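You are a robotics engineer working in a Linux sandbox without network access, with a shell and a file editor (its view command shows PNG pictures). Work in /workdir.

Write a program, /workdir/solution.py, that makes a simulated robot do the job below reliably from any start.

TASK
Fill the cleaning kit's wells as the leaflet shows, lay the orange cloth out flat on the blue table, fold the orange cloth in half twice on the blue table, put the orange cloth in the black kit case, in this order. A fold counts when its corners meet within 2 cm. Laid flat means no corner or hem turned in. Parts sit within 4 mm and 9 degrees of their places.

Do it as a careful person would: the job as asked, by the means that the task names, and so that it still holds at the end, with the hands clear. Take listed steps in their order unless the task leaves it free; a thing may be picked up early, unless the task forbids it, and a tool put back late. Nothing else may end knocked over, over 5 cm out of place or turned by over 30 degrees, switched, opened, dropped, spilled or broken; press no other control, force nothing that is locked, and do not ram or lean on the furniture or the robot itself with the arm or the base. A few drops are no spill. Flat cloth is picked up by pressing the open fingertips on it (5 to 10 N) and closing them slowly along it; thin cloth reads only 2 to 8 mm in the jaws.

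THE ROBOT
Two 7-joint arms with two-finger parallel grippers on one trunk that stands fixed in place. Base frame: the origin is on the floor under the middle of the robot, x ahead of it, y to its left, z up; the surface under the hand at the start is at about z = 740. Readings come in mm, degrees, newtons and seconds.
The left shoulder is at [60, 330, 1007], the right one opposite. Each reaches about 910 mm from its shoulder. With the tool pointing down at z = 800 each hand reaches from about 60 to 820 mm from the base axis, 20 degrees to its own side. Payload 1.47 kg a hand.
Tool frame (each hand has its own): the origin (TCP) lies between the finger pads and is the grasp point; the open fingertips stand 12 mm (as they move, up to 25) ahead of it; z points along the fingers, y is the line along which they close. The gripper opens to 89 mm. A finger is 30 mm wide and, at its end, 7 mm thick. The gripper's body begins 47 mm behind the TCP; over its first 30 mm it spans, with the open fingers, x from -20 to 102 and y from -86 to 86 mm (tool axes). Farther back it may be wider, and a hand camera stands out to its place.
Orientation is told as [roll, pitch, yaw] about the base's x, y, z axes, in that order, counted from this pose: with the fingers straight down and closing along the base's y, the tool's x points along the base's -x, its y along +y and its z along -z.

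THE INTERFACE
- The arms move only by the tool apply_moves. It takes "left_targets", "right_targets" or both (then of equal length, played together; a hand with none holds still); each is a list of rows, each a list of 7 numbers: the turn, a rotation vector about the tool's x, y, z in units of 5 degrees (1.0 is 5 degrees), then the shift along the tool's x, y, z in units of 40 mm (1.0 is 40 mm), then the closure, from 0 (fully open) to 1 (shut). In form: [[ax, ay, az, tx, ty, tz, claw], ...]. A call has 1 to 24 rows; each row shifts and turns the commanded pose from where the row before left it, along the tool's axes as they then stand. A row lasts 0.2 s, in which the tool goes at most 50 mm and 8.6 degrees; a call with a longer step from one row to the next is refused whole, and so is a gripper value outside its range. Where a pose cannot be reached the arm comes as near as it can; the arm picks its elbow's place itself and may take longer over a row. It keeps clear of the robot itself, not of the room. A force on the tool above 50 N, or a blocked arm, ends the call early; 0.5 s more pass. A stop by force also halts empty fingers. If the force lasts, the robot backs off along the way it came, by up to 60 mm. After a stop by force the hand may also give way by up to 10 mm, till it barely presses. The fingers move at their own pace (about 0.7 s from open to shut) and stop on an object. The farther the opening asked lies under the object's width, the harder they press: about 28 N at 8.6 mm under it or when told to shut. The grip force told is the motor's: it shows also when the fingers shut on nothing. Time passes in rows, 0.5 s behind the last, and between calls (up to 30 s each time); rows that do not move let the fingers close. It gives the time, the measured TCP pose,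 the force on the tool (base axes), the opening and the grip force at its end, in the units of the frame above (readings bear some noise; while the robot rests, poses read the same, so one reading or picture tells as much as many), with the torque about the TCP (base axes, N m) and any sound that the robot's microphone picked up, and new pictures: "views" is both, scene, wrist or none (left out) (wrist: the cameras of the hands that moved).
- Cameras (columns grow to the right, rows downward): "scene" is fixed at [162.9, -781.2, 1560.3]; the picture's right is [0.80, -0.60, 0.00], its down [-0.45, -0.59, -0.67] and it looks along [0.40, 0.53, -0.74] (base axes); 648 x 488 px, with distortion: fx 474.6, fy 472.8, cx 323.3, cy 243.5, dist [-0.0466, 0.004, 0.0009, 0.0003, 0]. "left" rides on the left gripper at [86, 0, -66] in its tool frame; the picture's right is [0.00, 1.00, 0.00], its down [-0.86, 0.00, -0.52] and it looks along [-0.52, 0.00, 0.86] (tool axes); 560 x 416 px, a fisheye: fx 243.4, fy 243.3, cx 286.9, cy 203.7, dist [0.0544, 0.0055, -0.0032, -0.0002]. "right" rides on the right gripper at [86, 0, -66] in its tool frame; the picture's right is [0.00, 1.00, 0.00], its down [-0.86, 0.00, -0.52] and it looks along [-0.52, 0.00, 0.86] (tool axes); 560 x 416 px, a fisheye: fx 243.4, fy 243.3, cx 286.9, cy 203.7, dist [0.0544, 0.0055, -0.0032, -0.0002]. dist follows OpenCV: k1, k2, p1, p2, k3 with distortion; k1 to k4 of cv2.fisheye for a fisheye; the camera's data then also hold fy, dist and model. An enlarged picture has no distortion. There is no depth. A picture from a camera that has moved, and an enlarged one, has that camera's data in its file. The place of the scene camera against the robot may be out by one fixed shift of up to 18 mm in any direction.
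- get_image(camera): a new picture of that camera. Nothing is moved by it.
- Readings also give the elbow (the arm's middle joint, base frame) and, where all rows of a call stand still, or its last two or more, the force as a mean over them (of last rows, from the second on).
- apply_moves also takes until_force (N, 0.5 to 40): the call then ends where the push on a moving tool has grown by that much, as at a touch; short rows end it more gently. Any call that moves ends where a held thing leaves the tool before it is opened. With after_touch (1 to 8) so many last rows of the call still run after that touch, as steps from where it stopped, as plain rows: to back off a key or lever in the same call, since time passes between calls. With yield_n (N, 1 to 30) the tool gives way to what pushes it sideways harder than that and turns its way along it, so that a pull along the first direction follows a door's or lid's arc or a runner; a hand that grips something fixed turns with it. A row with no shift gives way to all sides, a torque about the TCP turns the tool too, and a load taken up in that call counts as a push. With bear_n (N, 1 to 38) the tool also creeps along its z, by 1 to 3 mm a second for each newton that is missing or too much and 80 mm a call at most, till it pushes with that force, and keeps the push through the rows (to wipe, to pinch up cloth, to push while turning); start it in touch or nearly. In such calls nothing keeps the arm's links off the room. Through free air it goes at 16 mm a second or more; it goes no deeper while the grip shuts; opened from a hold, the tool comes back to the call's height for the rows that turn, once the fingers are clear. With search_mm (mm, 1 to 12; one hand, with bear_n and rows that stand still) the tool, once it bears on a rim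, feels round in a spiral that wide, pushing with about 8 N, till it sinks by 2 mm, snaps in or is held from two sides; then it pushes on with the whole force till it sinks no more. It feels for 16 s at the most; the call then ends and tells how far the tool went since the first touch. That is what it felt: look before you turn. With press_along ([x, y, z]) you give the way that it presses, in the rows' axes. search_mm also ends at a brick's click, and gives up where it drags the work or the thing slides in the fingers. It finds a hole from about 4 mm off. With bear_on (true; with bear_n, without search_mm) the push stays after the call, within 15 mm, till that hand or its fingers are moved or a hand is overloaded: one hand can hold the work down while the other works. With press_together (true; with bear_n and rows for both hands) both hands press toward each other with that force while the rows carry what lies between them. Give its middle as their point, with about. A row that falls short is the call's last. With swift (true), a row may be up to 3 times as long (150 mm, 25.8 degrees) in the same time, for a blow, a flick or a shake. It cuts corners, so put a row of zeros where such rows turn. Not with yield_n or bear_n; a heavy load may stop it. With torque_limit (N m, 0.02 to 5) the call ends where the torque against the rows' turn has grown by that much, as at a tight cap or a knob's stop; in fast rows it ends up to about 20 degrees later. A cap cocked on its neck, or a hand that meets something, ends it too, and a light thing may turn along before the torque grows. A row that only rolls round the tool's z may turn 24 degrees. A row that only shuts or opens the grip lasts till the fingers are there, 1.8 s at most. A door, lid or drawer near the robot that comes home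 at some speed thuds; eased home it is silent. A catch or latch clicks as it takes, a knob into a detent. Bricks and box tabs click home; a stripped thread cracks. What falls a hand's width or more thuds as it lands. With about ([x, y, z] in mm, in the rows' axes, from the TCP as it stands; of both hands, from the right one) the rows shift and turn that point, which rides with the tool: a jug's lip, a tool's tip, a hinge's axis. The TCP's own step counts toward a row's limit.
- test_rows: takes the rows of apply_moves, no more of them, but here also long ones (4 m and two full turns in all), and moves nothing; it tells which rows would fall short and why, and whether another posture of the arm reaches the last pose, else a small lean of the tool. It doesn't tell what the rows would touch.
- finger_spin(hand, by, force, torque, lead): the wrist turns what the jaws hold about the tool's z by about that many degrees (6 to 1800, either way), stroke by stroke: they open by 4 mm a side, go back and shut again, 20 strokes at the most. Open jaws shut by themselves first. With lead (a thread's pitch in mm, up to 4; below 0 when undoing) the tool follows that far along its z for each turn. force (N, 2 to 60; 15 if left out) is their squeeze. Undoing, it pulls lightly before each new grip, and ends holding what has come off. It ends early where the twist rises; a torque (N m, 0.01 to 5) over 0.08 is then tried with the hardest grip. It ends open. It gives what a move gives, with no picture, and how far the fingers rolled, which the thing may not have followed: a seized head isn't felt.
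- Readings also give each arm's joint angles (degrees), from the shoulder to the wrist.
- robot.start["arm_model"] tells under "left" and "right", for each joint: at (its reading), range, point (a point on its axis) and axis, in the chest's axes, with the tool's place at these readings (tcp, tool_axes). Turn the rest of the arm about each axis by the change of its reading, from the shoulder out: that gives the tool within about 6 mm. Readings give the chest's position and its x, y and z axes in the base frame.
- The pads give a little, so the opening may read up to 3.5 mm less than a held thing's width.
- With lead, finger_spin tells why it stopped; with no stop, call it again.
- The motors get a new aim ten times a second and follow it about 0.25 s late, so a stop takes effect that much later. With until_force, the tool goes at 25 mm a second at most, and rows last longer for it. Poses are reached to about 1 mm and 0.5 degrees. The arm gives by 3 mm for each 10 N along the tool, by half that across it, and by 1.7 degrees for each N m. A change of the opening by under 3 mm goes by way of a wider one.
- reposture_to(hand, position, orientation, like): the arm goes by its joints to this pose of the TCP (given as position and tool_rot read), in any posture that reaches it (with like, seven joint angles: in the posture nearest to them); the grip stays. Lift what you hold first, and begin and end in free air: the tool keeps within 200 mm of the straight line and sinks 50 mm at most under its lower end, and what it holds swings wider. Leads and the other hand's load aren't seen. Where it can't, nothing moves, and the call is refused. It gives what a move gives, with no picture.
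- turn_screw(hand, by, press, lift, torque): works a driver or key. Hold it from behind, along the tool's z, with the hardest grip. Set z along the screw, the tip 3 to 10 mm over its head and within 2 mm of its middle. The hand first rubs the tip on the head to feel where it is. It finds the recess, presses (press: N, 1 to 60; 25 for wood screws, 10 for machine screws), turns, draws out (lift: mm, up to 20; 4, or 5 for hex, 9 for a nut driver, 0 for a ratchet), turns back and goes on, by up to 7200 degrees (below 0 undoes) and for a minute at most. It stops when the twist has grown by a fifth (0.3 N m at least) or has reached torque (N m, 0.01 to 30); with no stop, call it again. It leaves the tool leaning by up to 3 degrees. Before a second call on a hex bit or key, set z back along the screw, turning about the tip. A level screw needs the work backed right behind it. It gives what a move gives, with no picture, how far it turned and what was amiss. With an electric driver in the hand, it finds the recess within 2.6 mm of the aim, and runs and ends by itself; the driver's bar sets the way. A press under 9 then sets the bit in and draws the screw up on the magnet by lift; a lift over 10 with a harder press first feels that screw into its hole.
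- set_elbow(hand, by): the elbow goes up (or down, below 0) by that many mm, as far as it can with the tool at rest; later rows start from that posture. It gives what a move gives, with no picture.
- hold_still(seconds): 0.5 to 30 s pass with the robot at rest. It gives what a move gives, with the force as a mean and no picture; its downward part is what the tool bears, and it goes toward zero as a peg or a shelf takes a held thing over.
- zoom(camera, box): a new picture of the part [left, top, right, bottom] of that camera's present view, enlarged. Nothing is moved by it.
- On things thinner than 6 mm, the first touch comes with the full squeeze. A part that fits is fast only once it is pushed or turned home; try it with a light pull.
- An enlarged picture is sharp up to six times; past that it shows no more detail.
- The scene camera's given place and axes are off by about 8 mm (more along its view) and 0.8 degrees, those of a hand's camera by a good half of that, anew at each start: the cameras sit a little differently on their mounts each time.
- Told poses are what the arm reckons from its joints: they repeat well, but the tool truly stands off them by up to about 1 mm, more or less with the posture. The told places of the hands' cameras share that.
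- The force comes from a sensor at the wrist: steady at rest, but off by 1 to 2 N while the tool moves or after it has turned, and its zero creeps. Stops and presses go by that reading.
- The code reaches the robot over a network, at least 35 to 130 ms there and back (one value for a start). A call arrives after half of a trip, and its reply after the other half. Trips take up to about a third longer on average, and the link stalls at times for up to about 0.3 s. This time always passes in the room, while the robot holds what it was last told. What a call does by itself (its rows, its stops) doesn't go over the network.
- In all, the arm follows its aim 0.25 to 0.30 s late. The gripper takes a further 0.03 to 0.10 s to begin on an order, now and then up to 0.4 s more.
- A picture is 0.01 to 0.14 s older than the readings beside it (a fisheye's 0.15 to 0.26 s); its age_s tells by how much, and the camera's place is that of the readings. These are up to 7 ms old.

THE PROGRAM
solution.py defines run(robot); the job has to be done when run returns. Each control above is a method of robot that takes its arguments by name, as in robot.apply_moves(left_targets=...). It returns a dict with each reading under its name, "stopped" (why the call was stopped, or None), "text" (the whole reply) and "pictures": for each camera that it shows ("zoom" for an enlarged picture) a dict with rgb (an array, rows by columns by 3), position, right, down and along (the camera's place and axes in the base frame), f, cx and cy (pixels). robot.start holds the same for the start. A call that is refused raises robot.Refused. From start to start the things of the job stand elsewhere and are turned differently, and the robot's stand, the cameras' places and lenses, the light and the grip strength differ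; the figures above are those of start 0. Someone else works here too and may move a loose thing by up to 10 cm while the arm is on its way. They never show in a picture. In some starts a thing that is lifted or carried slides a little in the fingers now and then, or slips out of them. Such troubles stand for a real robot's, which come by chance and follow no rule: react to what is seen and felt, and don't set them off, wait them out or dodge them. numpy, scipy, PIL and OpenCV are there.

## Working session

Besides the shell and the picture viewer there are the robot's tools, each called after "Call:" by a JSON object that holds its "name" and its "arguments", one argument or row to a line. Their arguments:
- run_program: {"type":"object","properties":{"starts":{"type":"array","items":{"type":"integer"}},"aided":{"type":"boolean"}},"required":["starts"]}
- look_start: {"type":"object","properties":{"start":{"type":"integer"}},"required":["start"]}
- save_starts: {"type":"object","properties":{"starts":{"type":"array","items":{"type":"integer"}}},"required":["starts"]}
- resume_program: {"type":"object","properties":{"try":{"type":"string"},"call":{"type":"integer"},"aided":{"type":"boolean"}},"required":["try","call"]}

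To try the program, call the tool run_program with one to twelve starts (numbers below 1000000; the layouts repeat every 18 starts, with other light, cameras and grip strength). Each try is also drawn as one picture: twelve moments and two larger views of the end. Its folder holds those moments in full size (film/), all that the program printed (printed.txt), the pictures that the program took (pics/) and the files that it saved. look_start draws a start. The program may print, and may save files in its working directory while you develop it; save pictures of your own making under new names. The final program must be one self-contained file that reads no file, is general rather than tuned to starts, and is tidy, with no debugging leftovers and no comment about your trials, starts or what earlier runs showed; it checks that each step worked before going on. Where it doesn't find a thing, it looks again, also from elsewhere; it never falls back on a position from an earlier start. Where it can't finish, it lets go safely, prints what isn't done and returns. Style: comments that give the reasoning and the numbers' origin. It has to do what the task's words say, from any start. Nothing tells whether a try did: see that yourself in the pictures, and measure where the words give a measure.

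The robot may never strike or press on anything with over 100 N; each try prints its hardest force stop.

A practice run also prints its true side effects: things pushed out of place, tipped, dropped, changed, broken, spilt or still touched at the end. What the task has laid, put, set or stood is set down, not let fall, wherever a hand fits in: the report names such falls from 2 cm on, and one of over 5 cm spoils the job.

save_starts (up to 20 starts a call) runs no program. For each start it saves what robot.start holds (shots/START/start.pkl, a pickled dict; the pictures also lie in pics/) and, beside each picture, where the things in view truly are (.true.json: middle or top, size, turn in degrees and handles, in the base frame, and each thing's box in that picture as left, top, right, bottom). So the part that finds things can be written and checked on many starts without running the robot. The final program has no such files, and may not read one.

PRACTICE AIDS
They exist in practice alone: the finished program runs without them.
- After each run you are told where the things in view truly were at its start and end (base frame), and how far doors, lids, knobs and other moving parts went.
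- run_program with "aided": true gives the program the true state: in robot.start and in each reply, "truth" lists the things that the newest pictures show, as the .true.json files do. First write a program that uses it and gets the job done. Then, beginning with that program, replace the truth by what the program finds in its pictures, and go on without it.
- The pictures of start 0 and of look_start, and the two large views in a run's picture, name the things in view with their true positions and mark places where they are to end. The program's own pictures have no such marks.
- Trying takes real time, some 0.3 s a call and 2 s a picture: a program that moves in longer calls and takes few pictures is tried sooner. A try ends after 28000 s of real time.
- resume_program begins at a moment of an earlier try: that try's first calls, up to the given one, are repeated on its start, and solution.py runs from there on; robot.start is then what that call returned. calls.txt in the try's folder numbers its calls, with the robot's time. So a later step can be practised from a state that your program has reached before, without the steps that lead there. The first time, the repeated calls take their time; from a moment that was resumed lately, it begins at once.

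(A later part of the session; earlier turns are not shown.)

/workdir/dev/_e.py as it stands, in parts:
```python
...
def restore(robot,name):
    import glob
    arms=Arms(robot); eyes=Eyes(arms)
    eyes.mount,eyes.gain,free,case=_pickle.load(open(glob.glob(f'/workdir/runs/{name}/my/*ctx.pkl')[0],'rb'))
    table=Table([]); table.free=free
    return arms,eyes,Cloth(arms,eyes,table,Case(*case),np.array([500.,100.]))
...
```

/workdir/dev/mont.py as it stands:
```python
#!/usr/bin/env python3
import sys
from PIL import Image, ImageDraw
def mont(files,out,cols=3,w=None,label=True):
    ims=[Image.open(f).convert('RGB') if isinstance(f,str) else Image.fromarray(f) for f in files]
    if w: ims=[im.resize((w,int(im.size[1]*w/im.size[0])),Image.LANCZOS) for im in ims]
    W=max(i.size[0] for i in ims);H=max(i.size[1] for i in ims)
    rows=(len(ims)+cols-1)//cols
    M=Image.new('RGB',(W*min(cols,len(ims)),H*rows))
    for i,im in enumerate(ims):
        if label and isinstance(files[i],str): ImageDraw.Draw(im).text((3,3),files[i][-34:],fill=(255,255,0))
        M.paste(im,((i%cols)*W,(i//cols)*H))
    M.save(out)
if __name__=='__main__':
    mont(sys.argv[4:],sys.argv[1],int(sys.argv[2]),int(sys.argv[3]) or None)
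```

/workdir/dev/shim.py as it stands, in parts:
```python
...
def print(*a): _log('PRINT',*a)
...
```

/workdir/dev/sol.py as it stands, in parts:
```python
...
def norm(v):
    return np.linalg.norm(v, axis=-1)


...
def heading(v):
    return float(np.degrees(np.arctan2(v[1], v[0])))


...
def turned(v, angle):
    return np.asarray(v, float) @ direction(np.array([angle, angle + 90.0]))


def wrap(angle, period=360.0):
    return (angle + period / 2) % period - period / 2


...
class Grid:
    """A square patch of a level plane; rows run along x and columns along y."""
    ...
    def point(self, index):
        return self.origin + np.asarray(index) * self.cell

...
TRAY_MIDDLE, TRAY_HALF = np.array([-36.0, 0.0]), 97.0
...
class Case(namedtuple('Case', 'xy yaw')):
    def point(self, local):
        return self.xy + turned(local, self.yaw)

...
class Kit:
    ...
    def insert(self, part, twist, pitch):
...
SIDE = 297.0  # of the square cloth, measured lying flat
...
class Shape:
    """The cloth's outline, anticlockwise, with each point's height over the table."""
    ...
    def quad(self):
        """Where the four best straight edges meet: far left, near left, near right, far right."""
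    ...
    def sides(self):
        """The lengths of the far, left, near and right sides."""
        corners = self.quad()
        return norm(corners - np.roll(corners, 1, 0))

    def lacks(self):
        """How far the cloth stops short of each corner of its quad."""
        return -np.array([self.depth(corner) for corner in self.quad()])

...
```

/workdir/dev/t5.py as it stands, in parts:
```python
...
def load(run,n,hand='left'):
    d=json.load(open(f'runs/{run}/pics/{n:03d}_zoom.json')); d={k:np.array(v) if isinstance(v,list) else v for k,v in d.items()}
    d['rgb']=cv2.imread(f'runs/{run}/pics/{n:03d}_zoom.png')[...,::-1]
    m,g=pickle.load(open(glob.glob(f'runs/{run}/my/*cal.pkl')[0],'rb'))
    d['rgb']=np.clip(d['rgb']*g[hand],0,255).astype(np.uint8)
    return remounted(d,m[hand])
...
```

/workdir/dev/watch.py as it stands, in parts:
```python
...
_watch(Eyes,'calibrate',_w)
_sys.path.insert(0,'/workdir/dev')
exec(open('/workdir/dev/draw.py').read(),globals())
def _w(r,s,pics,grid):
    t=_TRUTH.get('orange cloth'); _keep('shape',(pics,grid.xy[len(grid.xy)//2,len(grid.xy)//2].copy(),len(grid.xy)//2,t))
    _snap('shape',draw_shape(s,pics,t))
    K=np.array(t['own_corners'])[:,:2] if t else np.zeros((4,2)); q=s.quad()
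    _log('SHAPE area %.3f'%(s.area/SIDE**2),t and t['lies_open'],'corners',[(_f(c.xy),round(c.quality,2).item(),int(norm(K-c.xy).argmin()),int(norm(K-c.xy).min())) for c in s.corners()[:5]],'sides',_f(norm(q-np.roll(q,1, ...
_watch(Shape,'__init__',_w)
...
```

View /workdir/pics/a.png

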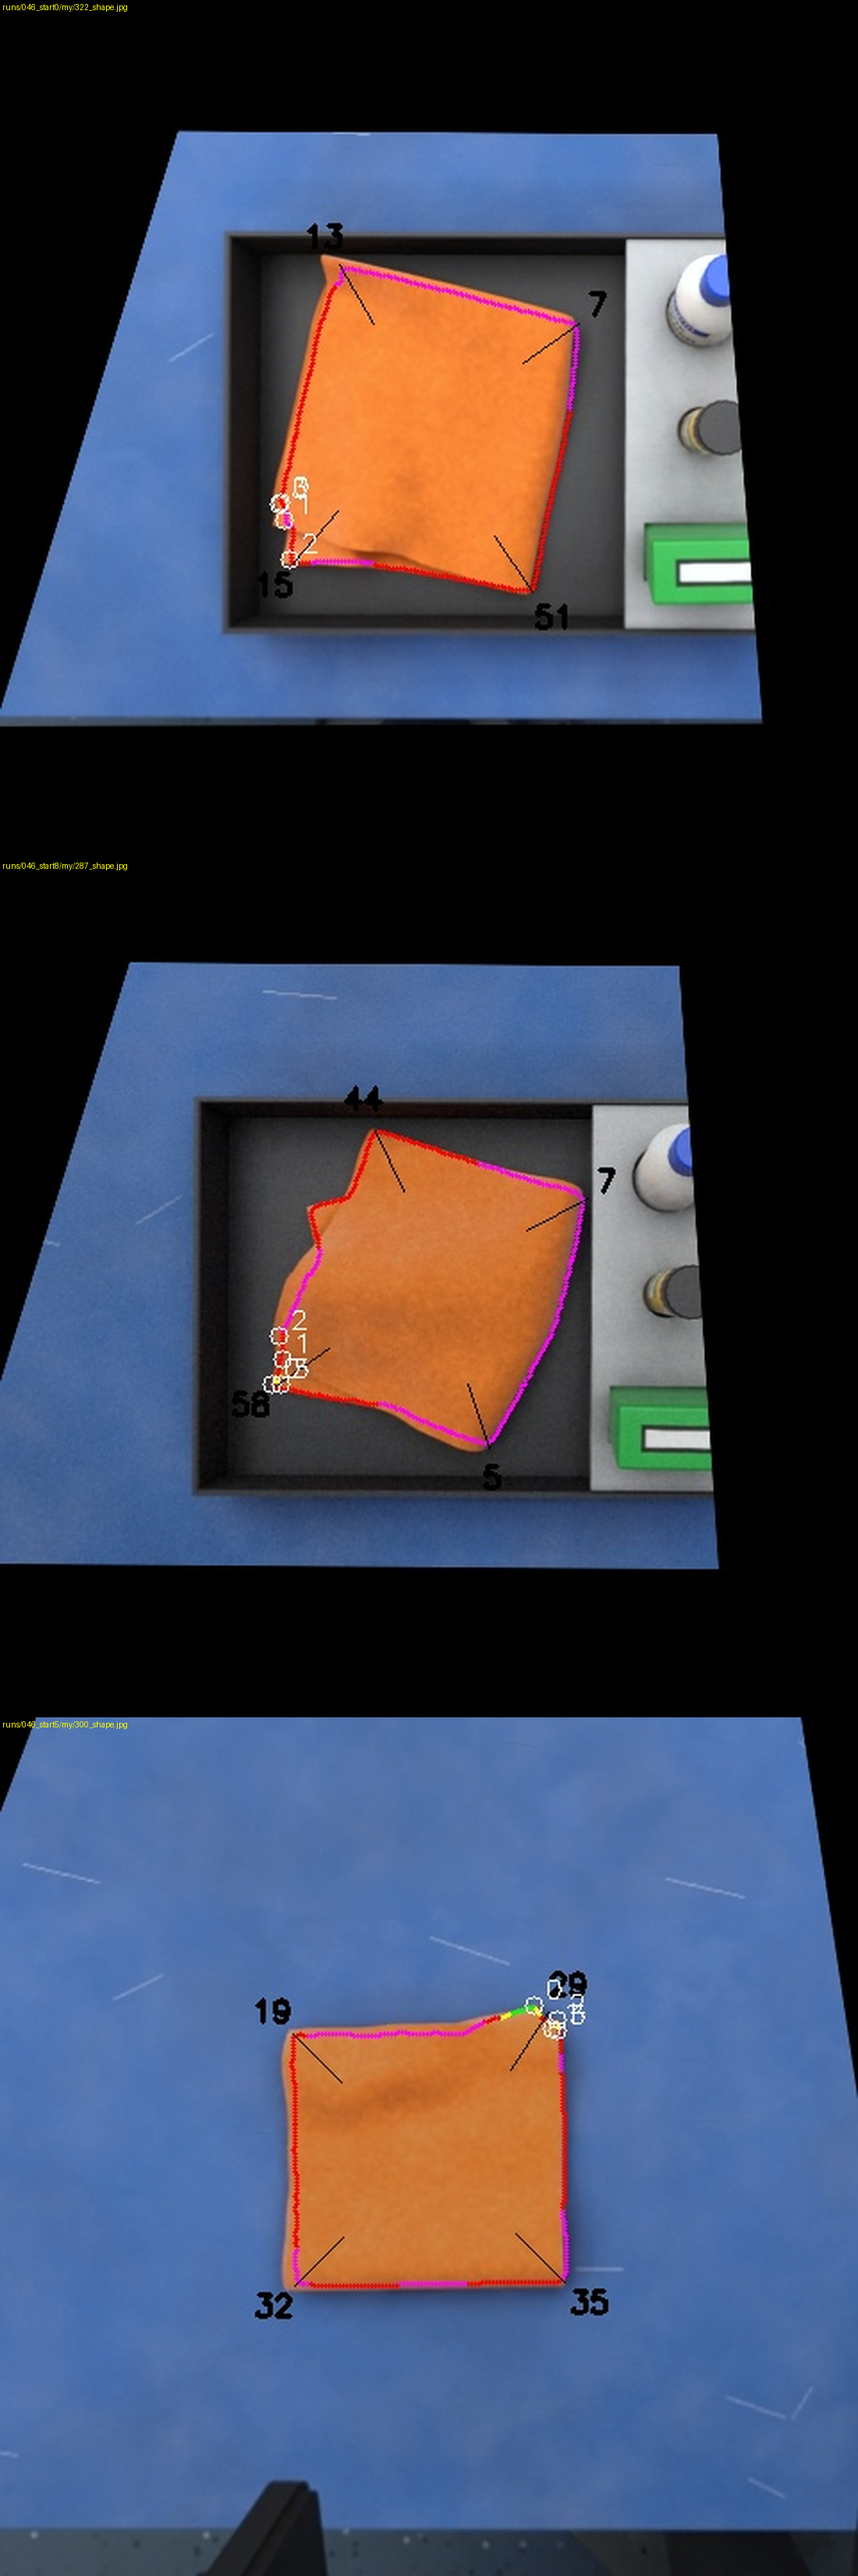

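```bash
cd /workdir && cat > dev/Q <<'E'
#!/usr/bin/env python3
# packet in the tray frame: quad corners (far-left B, near-left O, near-right A, far-right C), true corners
import sys,glob,pickle,re; sys.path.insert(0,'/workdir/dev')
from sol import *
for d in sorted(sum([glob.glob('/workdir/runs/'+g.replace('/','_start')) for g in sys.argv[1:]],[])):
    on=0;last=0;case=None
    for l in open(d+'/log.txt'):
        w=l.split()
        if w[0].isdigit(): last=int(w[0]); who=w[2] if len(w)>2 else ''
        if l.startswith('SURVEY'): m=re.match(r'SURVEY case (\[.*?\]) (\S+)',l); case=Case(np.array(eval(m.group(1))),float(m.group(2)))
        if 'stow>withdraw' in l: on=1
        if on and l.startswith('SHAPE'):
            on=0
            f=[f for f in sorted(glob.glob(d+'/my/*_shape.pkl')) if int(f.split('/')[-1][:3])>=last][0]
            pics,c,half,t=pickle.load(open(f,'rb')); s=Shape(pics,Grid(c,half)); tr=case.point(TRAY_MIDDLE); sk=wrap(case.yaw,90)
            q=turned(s.quad()-tr,-sk); K=np.array(t['own_corners']); K=K[np.argsort(K[:,2])]
            print(d[14:].replace('_start','/'),'yaw',round(case.yaw),'BOAC',q.round().astype(int).tolist(),'K',turned(K[:,:2]-tr,-sk).round().astype(int).tolist(),'diag %.0f %.0f head %.0f'%(norm(q[1]-q[3]),norm(q[0]-q[2]),heading(q[1]-q[3])),'sides',s.sides().round().astype(int).tolist(),'lack',s.lacks().round().astype(int).tolist(),'area %.3f'%(s.area/SIDE**2),'MAX %.0f'%norm(K[:,None]-K).max())
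E
chmod +x dev/Q; grep -n "class Case" -A14 src/p*.py | head -30; dev/Q '046/*' '045/*'
```

```text
src/p3_kit.py:43:class Case(namedtuple('Case', 'xy yaw')):
src/p3_kit.py-44-    def point(self, local):
src/p3_kit.py-45-        return self.xy + turned(local, self.yaw)
src/p3_kit.py-46-
src/p3_kit.py-47-    def distance(self, points):
src/p3_kit.py-48-        """How far the points lie outside the case."""
src/p3_kit.py-49-        return norm(np.maximum(abs(turned(points - self.xy, -self.yaw)) - CASE_HALF, 0))
src/p3_kit.py-50-
src/p3_kit.py-51-    def on_insert(self, points, margin=0.0):
src/p3_kit.py-52-        return np.all(abs(turned(points - self.xy, -self.yaw) - INSERT_MIDDLE) < INSERT_HALF + margin, -1)
src/p3_kit.py-53-
src/p3_kit.py-54-    def fitted(self, pics, reach, only=None):
src/p3_kit.py-55-        """Fit the pale insert's edges, or with the yaw kept the rim of one part's well only."""
src/p3_kit.py-56-        rims = [outline(np.array(p.well), np.add(p.half, 0.6), p.round) for p in ([only] if only else PARTS)]
src/p3_kit.py-57-        edges = [(p, -n) for p, n in rims] + ([] if only else [outline(INSERT_MIDDLE, INSERT_HALF)])
045/0 yaw 270 BOAC [[86, 47], [-56, 87], [-80, -57], [65, -91]] K [[-49, 83], [-46, 83], [-57, 72], [-59, 68]] diag 215 196 head 124 sides [139, 147, 146, 149] lack [5, 9, 8, 18] area 0.231 MAX 20
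045/1 yaw 270 BOAC [[48, 50], [-55, 85], [-82, -55], [71, -96]] K [[-52, 80], [-49, 78], [-55, 73], [-46, 78]] diag 220 168 head 125 sides [147, 109, 143, 158] lack [2, 6, 5, 23] area 0.202 MAX 10
045/11 yaw 2 BOAC [[81, 70], [-58, 84], [-81, -55], [65, -78]] K [[-46, 85], [-58, 80], [-58, 78], [-41, 86]] diag 203 205 head 127 sides [149, 140, 142, 148] lack [9, 3, 11, 10] area 0.231 MAX 19
045/14 yaw 270 BOAC [[77, 70], [-74, 78], [-44, -107], [87, -71]] K [[-60, 71], [-11, 10], [-45, 76], [-66, 61]] diag 220 214 head 137 sides [141, 151, 188, 136] lack [-1, 15, 33, 5] area 0.252 MAX 78
045/16 yaw 270 BOAC [[89, 63], [-63, 87], [-79, -63], [59, -80]] K [[-59, 84], [-55, 84], [-51, 83], [-60, 79]] diag 207 210 head 126 sides [146, 154, 151, 139] lack [6, 4, 4, 14] area 0.242 MAX 10
045/17 yaw 270 BOAC [[86, 45], [-58, 86], [-69, -58], [63, -97]] K [[-46, 74], [-36, 78], [-54, 67], [-57, 69]] diag 219 186 head 123 sides [143, 150, 145, 138] lack [2, 16, 5, 18] area 0.225 MAX 23
045/3 yaw 270 BOAC [[94, 47], [-52, 87], [-71, -47], [59, -95]] K [[-42, 77], [-55, 61], [-51, 62], [-31, 79]] diag 213 189 head 121 sides [146, 151, 135, 138] lack [8, 14, 4, 18] area 0.220 MAX 30
045/5 yaw 270 BOAC [[87, 65], [-70, 88], [-69, -71], [62, -75]] K [[-47, 81], [-57, 78], [-62, 65], [-65, 66]] diag 209 207 head 129 sides [142, 159, 159, 131] lack [2, 15, 4, 15] area 0.238 MAX 24
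045/6 yaw 270 BOAC [[89, 46], [-46, 87], [-81, -52], [59, -93]] K [[-45, 83], [-48, 77], [-43, 83], [-43, 76]] diag 208 196 head 120 sides [142, 141, 143, 146] lack [6, 4, 8, 16] area 0.226 MAX 9
045/8 yaw 270 BOAC [[85, 43], [-54, 83], [-85, -55], [59, -98]] K [[-54, 74], [-24, 80], [-46, 80], [-58, 74]] diag 213 196 head 122 sides [143, 144, 142, 150] lack [1, 7, 12, 16] area 0.231 MAX 35
045/9 yaw 270 BOAC [[90, 54], [-60, 94], [-76, -66], [62, -79]] K [[-52, 83], [-59, 73], [-47, 86], [-60, 70]] diag 212 205 head 125 sides [136, 155, 161, 139] lack [7, 12, 4, 15] area 0.239 MAX 20
046/0 yaw 270 BOAC [[97, 63], [-64, 100], [-86, -48], [61, -78]] K [[-38, 94], [-37, 93], [-69, 88], [-47, 91]] diag 217 214 head 125 sides [146, 165, 149, 151] lack [6, 12, 0, 6] area 0.259 MAX 32
046/10 yaw 270 BOAC [[79, 53], [-55, 86], [-84, -47], [59, -93]] K [[-56, 82], [-48, 82], [-47, 81], [-55, 79]] diag 212 192 head 122 sides [148, 139, 136, 150] lack [1, 4, 2, 18] area 0.227 MAX 10
046/12 yaw 270 BOAC [[84, 69], [-60, 84], [-71, -68], [77, -75]] K [[-56, 80], [-48, 82], [-54, 79], [-55, 78]] diag 210 206 head 131 sides [145, 145, 152, 148] lack [3, 4, 3, 13] area 0.241 MAX 10
046/14 yaw 270 BOAC [[95, 62], [-67, 87], [-76, -68], [66, -77]] K [[-62, 77], [-64, 80], [-52, 83], [-56, 80]] diag 211 215 head 129 sides [142, 164, 155, 142] lack [4, 7, 5, 15] area 0.250 MAX 12
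046/15 yaw 270 BOAC [[98, 72], [-49, 95], [-69, -47], [78, -78]] K [[-53, 86], [-48, 87], [-40, 88], [-49, 84]] diag 214 206 head 126 sides [152, 149, 144, 151] lack [12, 6, 2, 5] area 0.247 MAX 13
046/17 yaw 270 BOAC [[127, 66], [-84, 73], [10, -71], [158, -93]] K [[147, -18], [-60, 69], [-57, 67], [156, -82]] diag 293 181 head 146 sides [162, 211, 171, 149] lack [42, 22, 3, 12] area 0.257 MAX 263
046/3 yaw 270 BOAC [[88, 72], [-64, 87], [-72, -70], [68, -75]] K [[-61, 78], [-56, 83], [-60, 80], [-60, 81]] diag 209 214 head 129 sides [148, 153, 157, 141] lack [2, 5, 5, 14] area 0.249 MAX 8
046/4 yaw 270 BOAC [[97, 62], [-58, 89], [-76, -67], [66, -77]] K [[-56, 76], [-52, 76], [-49, 82], [-52, 82]] diag 207 215 head 127 sides [142, 157, 157, 142] lack [2, 7, 5, 12] area 0.248 MAX 9
046/7 yaw 270 BOAC [[96, 55], [-52, 85], [-71, -66], [45, -83]] K [[-51, 79], [-48, 82], [-42, 81], [-45, 77]] diag 195 206 head 120 sides [147, 151, 153, 117] lack [5, 5, 3, 9] area 0.226 MAX 14
046/8 yaw 270 BOAC [[96, 25], [-44, 81], [-82, -52], [54, -104]] K [[-48, 77], [-48, 72], [-34, 71], [-21, 73]] diag 210 194 head 118 sides [135, 151, 139, 146] lack [6, 6, 7, 7] area 0.226 MAX 28
```

```bash
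cd /workdir && cat > dev/t11.py <<'E'
import sys,glob,pickle,re; sys.path.insert(0,'/workdir/dev')
from sol import *
for d in sorted(glob.glob('/workdir/runs/046_start*')):
    edge=[330, 280, 330, 330, 280, 330, 330, 280, 230, 230, 230, 230, 380, 330, 330, 280, 280, 280][int(d.split('start')[-1])%18]
    a=b=None
    for l in open(d+'/log.txt'):
        if l.startswith('STEP stow') and not a: a=int(l.split()[2])
        if 'stow>take_at_edge>take' in l and not b: b=int(l.split()[0])
        if l.startswith('PLACE'): felt=float(l.split()[-1])
    if not b: continue
    fs=sorted(glob.glob(d+'/my/*_shape.pkl')); n=[int(f.split('/')[-1][:3]) for f in fs]
    sel=[f for f,k in zip(fs,n) if k<=a][-1:]+[f for f,k in zip(fs,n) if a<k<=b]
    out=[]
    for f in sel:
        pics,c,half,t=pickle.load(open(f,'rb')); s=Shape(pics,Grid(c,half)); q=s.quad(); K=np.array(t['own_corners'])
        out.append('sides %s'%s.sides().round().astype(int).tolist() if not out else 'near %s far %s K %s'%((q[1:3,0]-edge).round().astype(int).tolist(),(q[[0,3],0]-edge).round().astype(int).tolist(),(K[:,0]-edge).round().astype(int).tolist()))
    print(d[-7:],'felt %.1f'%(felt-edge),' | '.join(out))
E
python3 dev/t11.py; dev/F2 fold_again '046/*'; dev/F2 fold_once '046/*'
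```

```text
_start0 felt 0.6 sides [151, 149, 150, 151] | near [-25, -25] far [127, 129] K [-14, -19, -21, -13] | near [-16, -14] far [134, 137] K [-6, -11, -12, -5]
start10 felt -0.7 sides [148, 148, 151, 147] | near [-23, -24] far [128, 126] K [-15, -19, -20, -13]
start12 felt -0.3 sides [143, 148, 148, 147] | near [-24, -22] far [126, 128] K [-18, -15, -18, -12]
start14 felt 1.2 sides [157, 148, 151, 149] | near [-22, -21] far [129, 136] K [-20, -10, -12, -18]
start15 felt 0.6 sides [152, 149, 154, 154] | near [-23, -24] far [129, 131] K [-14, -16, -18, -16] | near [-15, -16] far [138, 138] K [-7, -13, -11, -10]
start17 felt 0.4 sides [158, 146, 145, 148] | near [-23, -25] far [121, 135] K [-21, -6, -8, -21] | near [-16, -19] far [129, 142] K [-13, 2, -1, -13]
_start3 felt 0.2 sides [149, 149, 153, 150] | near [-22, -22] far [131, 129] K [-15, -16, -13, -18]
_start4 felt -0.1 sides [154, 149, 151, 151] | near [-27, -25] far [124, 128] K [-18, -19, -17, -22] | near [-15, -23] far [131, 136] K [-10, -12, -10, -14]
_start7 felt -0.2 sides [153, 148, 149, 150] | near [-23, -24] far [124, 130] K [-21, -19, -8, -14] | near [-15, -18] far [132, 136] K [-15, -13, -9, -9]
_start8 felt 0.2 sides [156, 148, 149, 150] | near [-24, -25] far [126, 133] K [-20, -13, -9, -20] | near [-16, -17] far [131, 140] K [-13, -6, -1, -13]
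046/0   -16, -4 -14,  0 |N   6, 11   2, 13 |Flift   0,  0   0,  0 |Fclose  -7,  2  -7,  1 |Frest   0,  0   0,  0 |off  -8, -1  -5,  2 [[-5.3,2.1],[-6.3,1.6]]
046/3   -10,  1 -13,  4 |N   4,  8   4,  8 |Flift   0,  0   0,  0 |Fclose   0,  0   0,  0 |Frest  -1, -1   1, -3 |off -12, -3  -2,  1 [[0.1,-0.0],[0.0,0.0]]
046/4   -14, -2 -15,  0 |N   6, 10   5,  9 |Flift   0,  0   0,  0 |Fclose  -1,  0  -1,  0 |Frest   1,  1   1,  0 |off -11, -3 -11,  0 [[0.1,-0.1],[-0.2,0.1]]
046/5   -13,  9  -6, 10 |N  -1,  8   0, 10 |Flift   0,  0   0,  0 |Fclose  -2, -1  -3, -2 |Frest   2,  0   4,  1 |off   8, 13  -1, -3 [[0.4,-0.4],[-2.2,-0.4]]
046/7   -14, -1 -15,  1 |N   4, 11   4, 11 |Flift   0,  0   0,  0 |Fclose  -6, -2  -7, -3 |Frest   0, -1   1,  0 |off  -5, -4   0, -7 [[0.0,0.0],[-6.6,-2.0]]
046/8   -19, -2 -17,  2 |N   5, 11   4, 12 |Flift   0,  0   0,  0 |Fclose   0,  0   0,  0 |Frest   2,  0   2,  1 |off  -6, -5 -11,-12 [[-0.8,0.3],[0.2,0.2]]
046/10  -18, -6 -19, -3 |N   0, 13  -1, 14 |Flift   0,  0   0,  0 |Fclose  -9,  2  -9,  2 |Frest   1,  0   1,  0 |off  -4,  0   3,  2 [[-5.8,1.9],[0.0,0.0]]
046/12  -16, -5 -14, -4 |N  -1,  8   1, 10 |Flift   0,  0   0,  0 |Fclose  -4, -1  -4, -1 |Frest   0,  0   1,  0 |off  -5,  4  -6,  0 [[-0.7,-0.9],[-2.8,-0.8]]
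046/14  -15, -2 -16,  0 |N   3,  9   4,  9 |Flift   0,  0   0,  0 |Fclose -12, -2 -12, -3 |Frest   0,  0   1,  0 |off -10, -6  -5,-10 [[-10.4,-2.9],[-12.0,-2.2]]
046/15  -14, -5 -13,  6 |N   3,  9   4,  9 |Flift   0,  0   0,  0 |Fclose   0,  0   0,  0 |Frest  -1,  1   0,  1 |off  -5,  2  -6, -3 [[0.4,-0.1],[0.4,-0.6]]
046/17  -13,  0 -14,  2 |N   4, 11   3, 10 |Flift   0,  0   0,  0 |Fclose  -9, -3  -9, -4 |Frest   0,  0   4, -1 |off  -6,-12  -8,-15 [[-8.2,-3.8],[-8.9,-3.4]]
046/0   -12, -9 -13,  1 |N   0, -5   9,  7 |Flift   0,  0   0,  0 |Fclose   0,  0   0,  0 |Frest   3, -1   1,  0 |off  -6,  2  -4,  2 [[-0.0,0.2],[0.1,0.1]]
046/3   -10,-12 -14, -8 |N  -4,  1  -1,  5 |Flift   0,  0   0,  0 |Fclose  -3, -8 -10, -7 |Frest  -2,  0   3,  0 |off  -1, -7  -2, -2 [[-3.1,-7.0],[-9.7,-6.8]]
046/4   -16, -6 -14, -4 |N   3, -4   8,  6 |Flift   0,  0   0,  0 |Fclose  -1,  0   1,  0 |Frest   1,  1   1,  0 |off   2, -5  -3, -1 [[-0.5,0.2],[0.4,0.0]]
046/5   -13, -6 -14,  2 |N   7, -1  18,  2 |Flift   0,  0   0,  0 |Fclose   0,  0   1,  1 |Frest   1, -1   1, -2 |off  -2, -5  -7, -7 [[-0.1,-0.1],[0.1,-0.1]]
046/7   -21, -9 -16, -1 |N   3,  0   6,  7 |Flift   0,  0   0,  0 |Fclose   0,  0   0,  0 |Frest   6, -1  -1,  0 |off  -2,  0   3, -1 [[0.0,0.0],[-0.0,-0.0]]
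046/8   -15, -3 -14, -3 |N   7, -3   9,  4 |Flift   0,  0   0,  0 |Fclose   0, -1   0,  0 |Frest   5,  0  -1,  0 |off  -4,  2   0,  3 [[0.0,0.1],[0.1,0.1]]
046/10  -15, -1 -16, -3 |N   7, -6   5,  5 |Flift   0,  0   0,  0 |Fclose -17, 10  -2, 11 |Frest   1,  0   3,  1 |off  -5, -2  -5, -1 [[-16.4,9.0],[0.0,0.0]]
046/12  -16, -9 -16,  5 |N   1, -5   7,  3 |Flift   0,  0   0,  0 |Fclose   0,  0   0,  0 |Frest   0,  0   3,  0 |off   1, -4  -7, -4 [[0.0,0.0],[0.6,-0.2]]
046/14  -15,-11 -15, -7 |N   1, -2   7,  4 |Flift   0,  0   0,  0 |Fclose  -3, -9 -12, -8 |Frest   4,  1   5,  3 |off  -2, -2   4, -1 [[-3.9,-7.9],[0.0,0.0]]
046/15  -15, -4 -14, -2 |N   6, -4   3,  5 |Flift   0,  0   0,  0 |Fclose   0,  0   0,  0 |Frest   2,  0   0,  1 |off  -6,  4   1,  3 [[0.9,0.0],[0.0,0.0]]
046/17  -19,-13 -14, -7 |N   0,  3   5,  5 |Flift   0,  0   0,  0 |Fclose  -3, -4  -5, -4 |Frest   7,  2  -2,  2 |off  -3,  2   0, -2 [[0.0,0.0],[-4.8,-4.0]]
046/17  -13,  6 -12, -9 |N  17,  2   3,  7 |Flift   0,  0   0,  0 |Fclose   0,  0   0,  0 |Frest   1,  0   1,  0 |off  -8, -2  -5,  5 [[0.0,0.0],[0.1,-0.1]]
```

```bash
cd /workdir && cd runs/046_start5/my && python3 /workdir/dev/mont.py /workdir/pics/a.png 4 380 309_shape.jpg 326_shape.jpg 351_shape.jpg 367_shape.jpg 382_shape.jpg 394_shape.jpg 417_shape.jpg 454_shape.jpg; cd /workdir; grep -E "PRINT|NOTE|STEP" runs/046_start5/log.txt | grep -v slide | tail -12;  grep "take>grip" runs/046_start*/log.txt | grep lay_by_hem | sed -E 's/runs\/046_start//; s/\/log.txt//' | awk '{printf "%s ", $1; for(i=1;i<=NF;i++) if($i ~ /^g[0-9]/) printf "%s ", $i; printf "; "}'
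```

```text
STEP fold_once 223
STEP fold_again 255
PRINT folding the cloth: the corners do not meet
STEP lay_by_one 309
STEP lay_by_hem 326
STEP lay_by_one 351
STEP lay_by_one 367
PRINT laying the cloth flat: the cloth is not in the fingers
STEP lay_by_hem 394
STEP lay_by_hem 429
PRINT laying the cloth flat: stopped in row 1 (left hand): the held thing left the tool; the commanded pose is now the measured one
STEP draw_back 454
0:136 g1.6 g2.1 ; 0:173 g1.6 g1.6 ; 10:256 g1.6 g2.8 ; 10:292 g1.6 g2.0 ; 12:184 g2.3 g2.1 ; 12:210 g1.6 g2.1 ; 14:122 g2.1 g2.1 ; 15:137 g2.4 g2.4 ; 15:174 g1.5 g1.5 ; 17:138 g1.9 g1.9 ; 17:355 g3.2 g1.9 ; 17:391 g1.6 g1.9 ; 3:137 g2.1 g1.5 ; 3:179 g2.1 g1.5 ; 4:127 g2.1 g2.1 ; 4:152 g1.6 g1.6 ; 5:173 g2.0 g2.4 ; 5:209 g2.0 g2.0 ; 5:338 g1.5 g2.7 ; 5:404 g2.0 g2.4 ; 7:136 g1.6 g1.9 ; 8:157 g2.0 g1.6 ; 
```

View /workdir/pics/a.png

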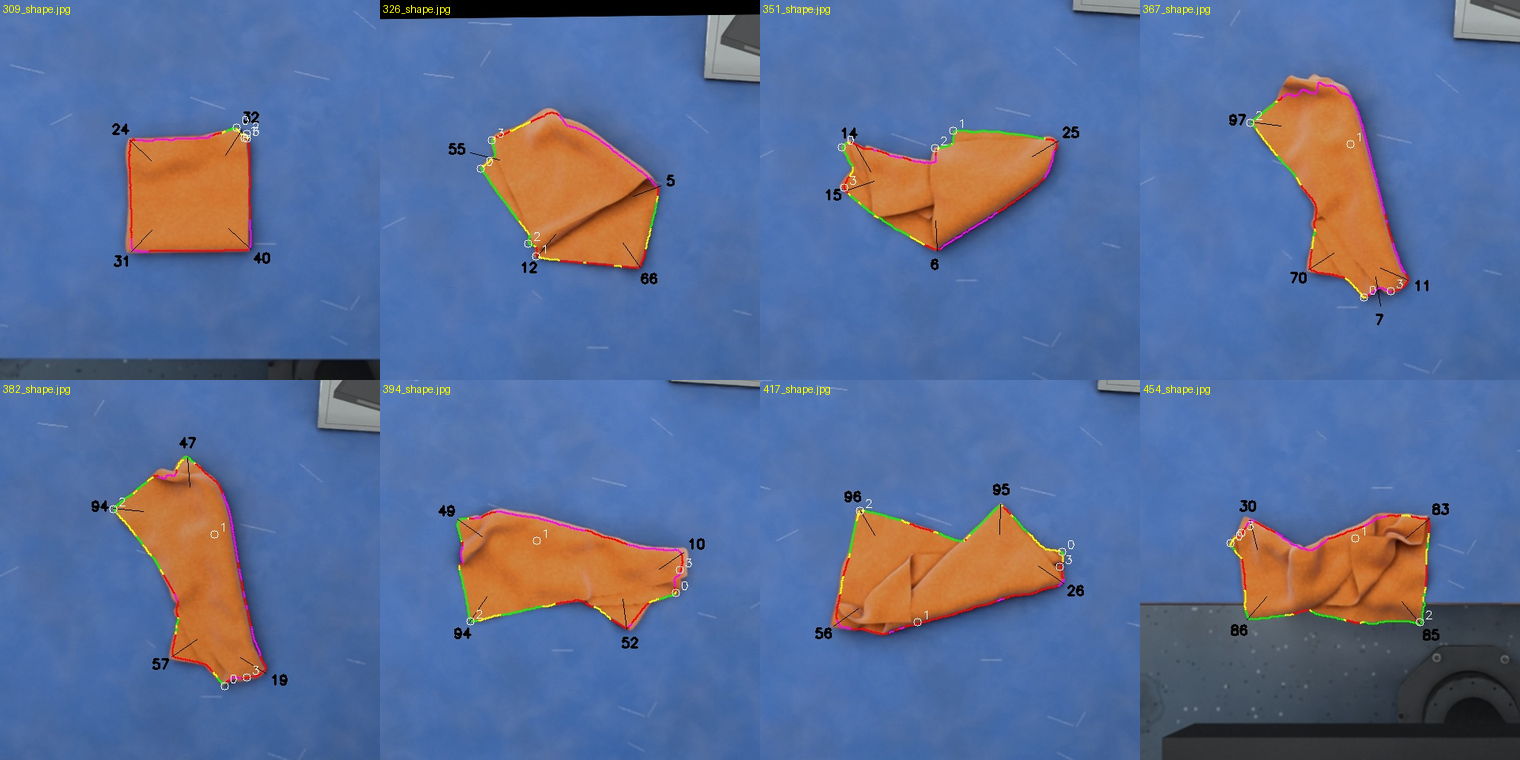

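```bash
cd /workdir && cat src/p3_kit.py
```

```text
# --------------------------------------------------------------------------------- kit

# The kit's sizes were triangulated from wrist pictures. The case's frame has its origin in
# the middle of the case and its first axis pointing from the tray to the wells.
CASE_HALF = np.array([140.0, 102.0])
TRAY_MIDDLE, TRAY_HALF = np.array([-36.0, 0.0]), 97.0
INSERT_MIDDLE, INSERT_HALF = np.array([100.5, 0.0]), np.array([38.0, 100.0])
FLOOR_Z, INSERT_Z, RIM_Z = TABLE_Z + 4, TABLE_Z + 28, TABLE_Z + 30

Part = namedtuple('Part', [
    'name', 'round', 'half', 'height',  # half is that of its footprint
    'grip',  # the TCP's height over its foot, which keeps the fingertips above the insert
    'well',  # in the case's frame
    'mark', 'mark_area',  # the colour that tells it from afar, and that patch's least and greatest area
    'mark_height',  # which the mark stays under in the well, but not when standing on the insert
    'body', 'top', 'top_area', 'top_rgb'])  # the colours of its body and of the patch on its top
PARTS = (  # in the leaflet's order
    Part('solvent bottle', True, (17, 17), 87, 61, (102, 62), 'cap blue', (140, 600), 100,
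         'white', 'blue', 250, (30, 60, 180)),
    Part('swab tube', True, (11.5, 11.5), 82, 63, (102, 2), 'amber', (110, 1900), 70,
         'amber', 'dark', 410, (25, 25, 30)),
    Part('reel cleaner', False, (28, 14), 72, 62, (102, -60), 'green', (800, 6000), 70,
         'green', 'white', 270, (160, 160, 160)),
)


def outline(middle, half, is_round=False):
    """Points some 4 mm apart round a circle or rectangle, and the outward normals there."""
    if is_round:
        normals = direction(np.arange(0, 360, 12))
        return middle + normals * half[0], normals
    points, normals = [], []
    for normal in direction(np.arange(0, 360, 90)):
        length = abs(left_of(normal)) @ half - 4
        for along in np.arange(-length, length + 1, 4):
            points.append(middle + normal * half + along * left_of(normal))
            normals.append(normal)
    return np.array(points), np.array(normals)


class Case(namedtuple('Case', 'xy yaw')):
    def point(self, local):
        return self.xy + turned(local, self.yaw)

    def distance(self, points):
        """How far the points lie outside the case."""
        return norm(np.maximum(abs(turned(points - self.xy, -self.yaw)) - CASE_HALF, 0))

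    def on_insert(self, points, margin=0.0):
        return np.all(abs(turned(points - self.xy, -self.yaw) - INSERT_MIDDLE) < INSERT_HALF + margin, -1)

    def fitted(self, pics, reach, only=None):
        """Fit the pale insert's edges, or with the yaw kept the rim of one part's well only."""
        rims = [outline(np.array(p.well), np.add(p.half, 0.6), p.round) for p in ([only] if only else PARTS)]
        edges = [(p, -n) for p, n in rims] + ([] if only else [outline(INSERT_MIDDLE, INSERT_HALF)])
        local, darkward = (np.concatenate(e) for e in zip(*edges))
        case = self
        for span in (reach, reach / 2, 2.5):
            steps = np.arange(-span, span, 0.25)
            points, normals = case.point(local), turned(darkward, case.yaw)
            lines = at(points[:, None] + steps[:, None] * normals[:, None], INSERT_Z)
            pale = np.concatenate([map_coordinates(pic['rgb'].min(2).astype(float),
                                                   project(pic, lines).T[::-1], order=1, mode='nearest').T
                                   for pic in pics])
            drop = -gaussian_filter1d(pale, 2, order=1) / 0.25
            clear = drop.max(1) > 10  # grey levels per mm; the grain makes less than half of that
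            if clear.mean() < 0.3:
                return None
            lever = np.radians(np.sum(left_of(points - case.xy) * normals, 1)) * (only is None)
            effect = np.tile(np.column_stack([normals, lever]), (len(pics), 1))[clear]
            found = steps[drop.argmax(1)][clear]
            change = robust_fit(lambda c: np.append(effect @ c - found, 0.01 * c), np.zeros(3))
            case = Case(case.xy + change[:2], case.yaw + change[2])
        return case if np.sum(abs(effect @ change - found) < 1.5) > 0.35 * len(clear) else None


def find_case(pics, centre):
    """Match a dark tray beside a pale insert, with table all round, at every place and yaw."""
    grid = Grid(centre, 400, 4.0)
    seen = np.maximum(sum(grid.seen(pic, INSERT_Z).astype(np.float32) for pic in pics), 1)
    shares = [sum(grid.share(pic, colour, INSERT_Z) for pic in pics) / seen
              for colour in ('dark', 'white', 'table')]
    best, case = 0.2, None
    for yaw in range(0, 360, 5):
        local = turned(Grid((0, 0), 200, grid.cell).xy, -yaw)
        outside = np.max(abs(local) - CASE_HALF, -1)
        zones = (np.all(abs(local - TRAY_MIDDLE) < TRAY_HALF, -1),
                 np.all(abs(local - INSERT_MIDDLE) < INSERT_HALF, -1), (outside > 4) & (outside < 24))
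        score = np.prod([cv2.filter2D(share, -1, zone / zone.sum(), borderType=cv2.BORDER_CONSTANT)
                         for share, zone in zip(shares, zones)], 0)
        if score.max() > best:
            best, case = score.max(), Case(grid.xy.reshape(-1, 2)[score.argmax()], yaw)
    return case and case.fitted(pics, 14)


def find_mark(pics, part):
    """Triangulate the part's mark. The drawings on the leaflet are too small to pass for it."""
    sightings = []
    for number, pic in enumerate(pics):
        mask = cv2.morphologyEx(coloured(pic['rgb'], part.mark).astype(np.uint8), cv2.MORPH_OPEN, disc(1))
        _, _, stats, middles = cv2.connectedComponentsWithStats(cv2.morphologyEx(mask, cv2.MORPH_CLOSE, disc(5)))
        for label in np.argsort(-stats[1:, cv2.CC_STAT_AREA])[:6] + 1:
            way = rays(pic, middles[label])
            solid_angle = stats[label, cv2.CC_STAT_AREA] * (way @ pic['along']) ** 3 / pic['f'] ** 2
            sightings.append((number, pic['position'], np.eye(3) - np.outer(way, way), solid_angle))
    best, mark = 0.0, None
    for group in (*combinations(sightings, 2), *combinations(sightings, 3)):
        numbers, origins, across, solid_angles = (np.array(column) for column in zip(*group))
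        if len(set(numbers)) < len(group):
            continue
        point = np.linalg.lstsq(across.sum(0), np.einsum('nij,nj->i', across, origins), rcond=None)[0]
        miss = norm(np.einsum('nij,nj->ni', across, point - origins)).max()
        areas = solid_angles * norm(point - origins) ** 2
        fits = (miss < 10 and -5 < point[2] - TABLE_Z < 125 and areas.min() > 0.2 * part.mark_area[0]
                and part.mark_area[0] < areas.max() < part.mark_area[1])
        score = np.sqrt(areas).sum() * (1 - miss / 30)
        if fits and score > best:
            best, mark = score, point
    return mark


def patch_near(grid, mask, xy, area):
    """The middle, heading and width of the nearest patch of about that area, if there is one."""
    count, labels, stats, _ = cv2.connectedComponentsWithStats(mask.astype(np.uint8))
    patches = [grid.xy[labels == label] for label in range(1, count)
               if 0.55 < stats[label, cv2.CC_STAT_AREA] * grid.cell ** 2 / area < 2.2]
    if not patches:
        return None
    points = min(patches, key=lambda p: norm(p.mean(0) - xy))
    spreads, ways = np.linalg.eigh(np.cov(points.T))
    return points.mean(0), heading(ways[:, 1]), np.sqrt(12 * spreads[0])


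class Table:
    """Where the table top is free: places that some picture shows bare or under the cloth."""

    def __init__(self, pics):
        self.grid = Grid((550, 50), 640, 4.0)
        self.free = np.zeros(self.grid.xy.shape[:2], bool)
        self.add(pics)

    def add(self, pics):
        for pic in pics:
            self.free |= self.grid.share(pic, 'table') + self.grid.share(pic, 'orange') > 0.5

    def clearance(self, case):
        """A map of the distance to the table's edge and the leaflet; case and parts don't count."""
        free = (self.free | (case.distance(self.grid.xy) < 20)).astype(np.uint8)
        free = cv2.morphologyEx(cv2.medianBlur(free, 5), cv2.MORPH_CLOSE, disc(10))
        return cv2.distanceTransform(free, cv2.DIST_L2, 5) * self.grid.cell


class Kit:
    """Stands the three parts in their wells with the right hand."""
    HAND = 'right'
    CARRY_Z = TABLE_Z + 118  # a part's foot clears the seated bottle even after sliding 25 in the fingers
    SEARCH = np.array([(560, -180), (520, -360), (560, 20), (660, -220)], float)  # covers its reach

    def __init__(self, arms, eyes, table):
        self.arms, self.eyes, self.table = arms, eyes, table
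        self.case, self.marks = None, {}

    def survey(self):
        """Find the case and the parts afresh, since any of them may have been moved."""
        pics, case, self.marks = [], None, {}
        for centre in self.SEARCH:
            pics = pics[-2:] + self.eyes.views(self.HAND, centre, 330)
            self.table.add(pics[-3:])
            case = case or find_case(pics[-3:], centre)
            for part in PARTS:
                mark = None if part in self.marks else find_mark(pics, part)
                if mark is not None:
                    self.marks[part] = mark
            if case and len(self.marks) == len(PARTS):
                break
        if not case:
            raise Setback('the kit case is not to be seen')
        self.case = case

    def seated(self, part):
        mark = self.marks.get(part)
        return (mark is not None and norm(mark[:2] - self.case.point(part.well)) < 13
                and mark[2] < TABLE_Z + part.mark_height)

    def fill(self):
        self.arms.park(OTHER[self.HAND])
        for _ in range(12):
            self.survey()
            missing = [part for part in PARTS if not self.seated(part)]
            found = [part for part in missing if part in self.marks]
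            if not found:
                break
            try:
                self.insert(found[0], *self.pick(found[0]))
            except Setback as setback:
                print(f'{found[0].name}: {setback}')
                with suppress(Setback):  # it may slip on the way back too
                    self.put_back(found[0])
        if missing:
            raise Setback('not in its well: ' + ', '.join(part.name for part in missing))

    def top(self, part, xy):
        """The patch on top of the standing part, as the camera sees it from where it is."""
        z = self.foot(xy) + part.height
        pic, grid = self.eyes.shot(self.HAND, square(xy, 45, z)), Grid(xy, 45, 0.3)
        mask = cv2.morphologyEx(grid.share(pic, part.top, z), cv2.MORPH_OPEN, disc(8)) > 0.5
        return patch_near(grid, mask, xy, part.top_area)

    def flank(self, part, xy):
        """The body of a part that has fallen over; the closing bridges its label."""
        z = self.foot(xy) + part.half[1]
        pic, grid = self.eyes.shot(self.HAND, square(xy, 95, z)), Grid(xy, 95)
        mask = grid.share(pic, part.body, z) * ~self.case.on_insert(grid.xy, 8)
        mask = cv2.morphologyEx(cv2.morphologyEx(mask, cv2.MORPH_OPEN, disc(2)), cv2.MORPH_CLOSE, disc(14))
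        return patch_near(grid, mask > 0.5, xy, 65 * sum(part.half))

    def stand_up(self, part, xy):
        """Take a part that has fallen over across its body and stand it in the empty tray."""
        arms, hand = self.arms, self.HAND
        found = self.flank(part, xy)
        if not found:
            raise Setback('it is no longer where it was seen')
        xy, axis, seen_width = found
        width = min(2 * np.array(part.half), key=lambda w: abs(w - seen_width))
        floor = self.foot(xy) - TABLE_Z

        def facing(way):
            middle = mid_yaw(hand, xy)
            return middle + np.clip(wrap(heading(way) - middle), -165, 165)

        def unlike_top(way):
            with suppress(Setback):
                arms.travel({hand: self.eyes.over(hand, xy + 150 * way, 225, facing(-way), tilt=0)})
            z = TABLE_Z + floor + sum(part.half) - width / 2
            rgb = Grid(xy + 40 * way, 10).draw(self.eyes.shot(hand, square(xy, 60, z)), z)
            return np.percentile(norm(rgb - np.array(part.top_rgb)), 10)

        footward = -min((direction(axis), -direction(axis)), key=unlike_top)
        # The camera has to be on the foot's side. Where it has no room, the part is first laid in the tray as it is.
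        sense = max((1, -1), key=lambda s: self.room(part, xy, facing(s * footward), width + 16, 130))
        # The camera lets the hand lean 15 toward the top here, which leaves 75 for setting down.
        # The body's middle is 35 from the foot, so the fingers hold it at a height of 47.
        grip = by_tips(hand, xy - 12 * footward, floor + 7, facing(sense * footward), 15 * (sense > 0) * footward, width)
        arms.travel({hand: grip + [0, 0, 60, 0, 0, 0]}, gaps={hand: width + 16})
        arms.move({hand: grip}, step=10, until_force=6)
        self.close_on(width)
        lean, tray = grip[4:] @ footward, self.case.point(TRAY_MIDDLE)
        pitch, heights = (min(90 - lean, 80), (170, 68, 40)) if sense > 0 else (lean, (170, 35, 5))
        down = [by_tips(hand, tray, height, 120, -pitch * direction(120), width) for height in heights]
        arms.move({hand: [arms.shifted(hand, z=130), by_tips(hand, tray, 170, 120), *down[:2]]}, step=25)
        arms.feel({hand: down[2]}, step=3, until_force=3)
        arms.grip({hand: width + 22}, rows=4)
        arms.move({hand: arms.shifted(hand, z=120)}, step=20)
        arms.move({hand: by_tips(hand, tray, 200, 120)})

    def close_on(self, width):
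        self.arms.grip({self.HAND: 0})
        if abs(self.arms.gap(self.HAND) - width + 1) > 5:
            self.arms.grip({self.HAND: width + 18})
            raise Setback('the fingers did not close on it')

    def still_there(self, part, xy):
        """Whether the part's colour shows where it should, and hardly anywhere else near by."""
        levels = (self.foot(xy), self.foot(xy) + part.height)
        pic = self.eyes.shot(self.HAND, np.vstack([square(xy, 45, z) for z in levels]))
        ring = outline(xy, [norm(part.half)], True)[0]
        hull = cv2.convexHull(project(pic, np.vstack([at(ring, z) for z in levels])).astype(np.int32))
        mask = coloured(pic['rgb'], part.mark)
        inside = cv2.fillConvexPoly(np.zeros(mask.shape, np.uint8), hull, 1) & mask
        return inside.mean() > max(0.003, 0.7 * mask.mean())

    def foot(self, xy):
        """The height of what a part at xy stands on."""
        if self.case.distance(xy) > 0:
            return TABLE_Z
        return INSERT_Z if self.case.on_insert(xy) else FLOOR_Z

    def room(self, part, xy, yaw, gap, camera=102):
        """How much room the hand has there, counted up to 20 mm."""
        # In the hand's own plan: the knuckles stand 30 outside the pads, the camera 102 to one side.
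        knuckles = xy + turned(outline(np.zeros(2), np.array([15, gap / 2 + 30]))[0], yaw)
        body = xy + turned([(-camera, 20), (-camera, -20), (45, 0)], yaw)
        room = self.table.grid.read(self.table.clearance(self.case), np.vstack([knuckles, body])).min()
        for other, mark in self.marks.items():
            if other != part:
                room = min(room, norm(knuckles - mark[:2]).min() - other.half[0])
        return min(room, 20.0)

    def pick(self, part):
        """Lift the part. Gives the hand's yaw against the part's long side, and its pitch."""
        arms, hand = self.arms, self.HAND
        xy = self.marks[part][:2]
        foot = self.foot(xy)
        for _ in range(3):  # from straight above, an error of height doesn't shift the top
            arms.travel({hand: self.eyes.over(hand, xy, foot - TABLE_Z + 225, tilt=0)})
            found = self.top(part, xy)
            if not found:
                self.stand_up(part, xy)
                raise Setback('it had fallen over')
            before, (xy, long_side, _) = xy, found
            if norm(xy - before) < 6:
                break
        # Each grip is a yaw and the width that it closes on; the jaws open 9 mm wider a side.
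        if part.round:
            grips = [(yaw, 2 * part.half[0]) for yaw in range(75, 286, 15)]
        else:
            grips = [(180 + wrap(long_side + turn, 180), 2 * half) for turn, half in zip((90, 0), part.half)]
        yaw, width = max(grips, key=lambda g: self.room(part, xy, g[0], g[1] + 18) - abs(g[0] - 180) / 40 - g[1] / 8)
        arms.travel({hand: pose(at(xy, foot + part.height + 38), yaw)}, gaps={hand: width + 18})
        if not self.still_there(part, xy):
            raise Setback('it was moved')
        arms.move({hand: pose(at(xy, foot + part.grip), yaw)}, step=10, until_force=6)
        self.close_on(width)
        pitch = arms.pose(hand)[4:] @ direction(yaw)  # far out the hand leans; the pads undo only the sideways part
        arms.move({hand: arms.shifted(hand, z=self.CARRY_Z - foot)}, step=25)
        return yaw - long_side, pitch

    def insert(self, part, twist, pitch):
        arms, hand = self.arms, self.HAND

        def yaw():
            return 180.0 if part.round else 180 + wrap(self.case.yaw + twist + 45, 180) - 45

        for _ in range(3):
            well = self.case.point(part.well)
            above = self.eyes.over(hand, well, 0, yaw(), tilt=0)
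            above[2] = self.CARRY_Z + part.grip
            arms.move({hand: above}, step=22)
            pic = self.eyes.shot(hand, square(well, 110, INSERT_Z))
            case = self.case.fitted([pic], 10)
            case = case and case.fitted([pic], 3, only=part)
            if not case:
                raise Setback('the case is no longer where it was seen')
            self.case = case
            if norm(case.point(part.well) - well) < 6:
                break
        high, low, home = (pose(at(self.case.point(part.well), z + part.grip), yaw(), pitch * direction(yaw()))
                           for z in (self.CARRY_Z, INSERT_Z + 30, FLOOR_Z - 12))
        arms.move({hand: [high, low]}, step=25)
        creep = np.clip(arms.force(hand)[2], -3, 3)
        arms.feel({hand: home}, step=3, until_force=4)
        inside = max(INSERT_Z + part.grip - 5, arms.tcp(hand)[2] - 10)  # it may have slid down in the fingers
        arms.grip({hand: 0}, rows=12, bear_n=7 + creep)
        if arms.force(hand)[2] < 4 + creep:  # it has only now slipped off the rim
            arms.feel({hand: arms.shifted(hand, z=home[2] - arms.tcp(hand)[2])}, step=3, until_force=5)
        if arms.tcp(hand)[2] > inside:
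            felt = arms.grip({hand: 0}, rows=4, bear_n=8, search_mm=5)
            if arms.tcp(hand)[2] > inside and 'held from two sides' not in (felt or ''):
                raise Setback('it did not go into its well')
        self.let_go()

    def let_go(self):
        self.arms.grip({self.HAND: self.arms.gap(self.HAND) + 14})
        self.arms.move({self.HAND: self.arms.shifted(self.HAND, z=70)}, step=20)

    def put_back(self, part):
        """After a setback, stand what the hand still holds where it came from."""
        arms, hand = self.arms, self.HAND
        if arms.opening[hand] < 1 and arms.gap(hand) > 10:
            xy, yaw = self.marks[part][:2], arms.pose(hand)[3]
            z = self.foot(xy) + part.grip
            arms.travel({hand: pose(at(xy, z + 25), yaw)}, height=self.CARRY_Z + part.grip, step=30)
            arms.feel({hand: pose(at(xy, z - 10), yaw)}, step=3, until_force=4)
            self.let_go()
```

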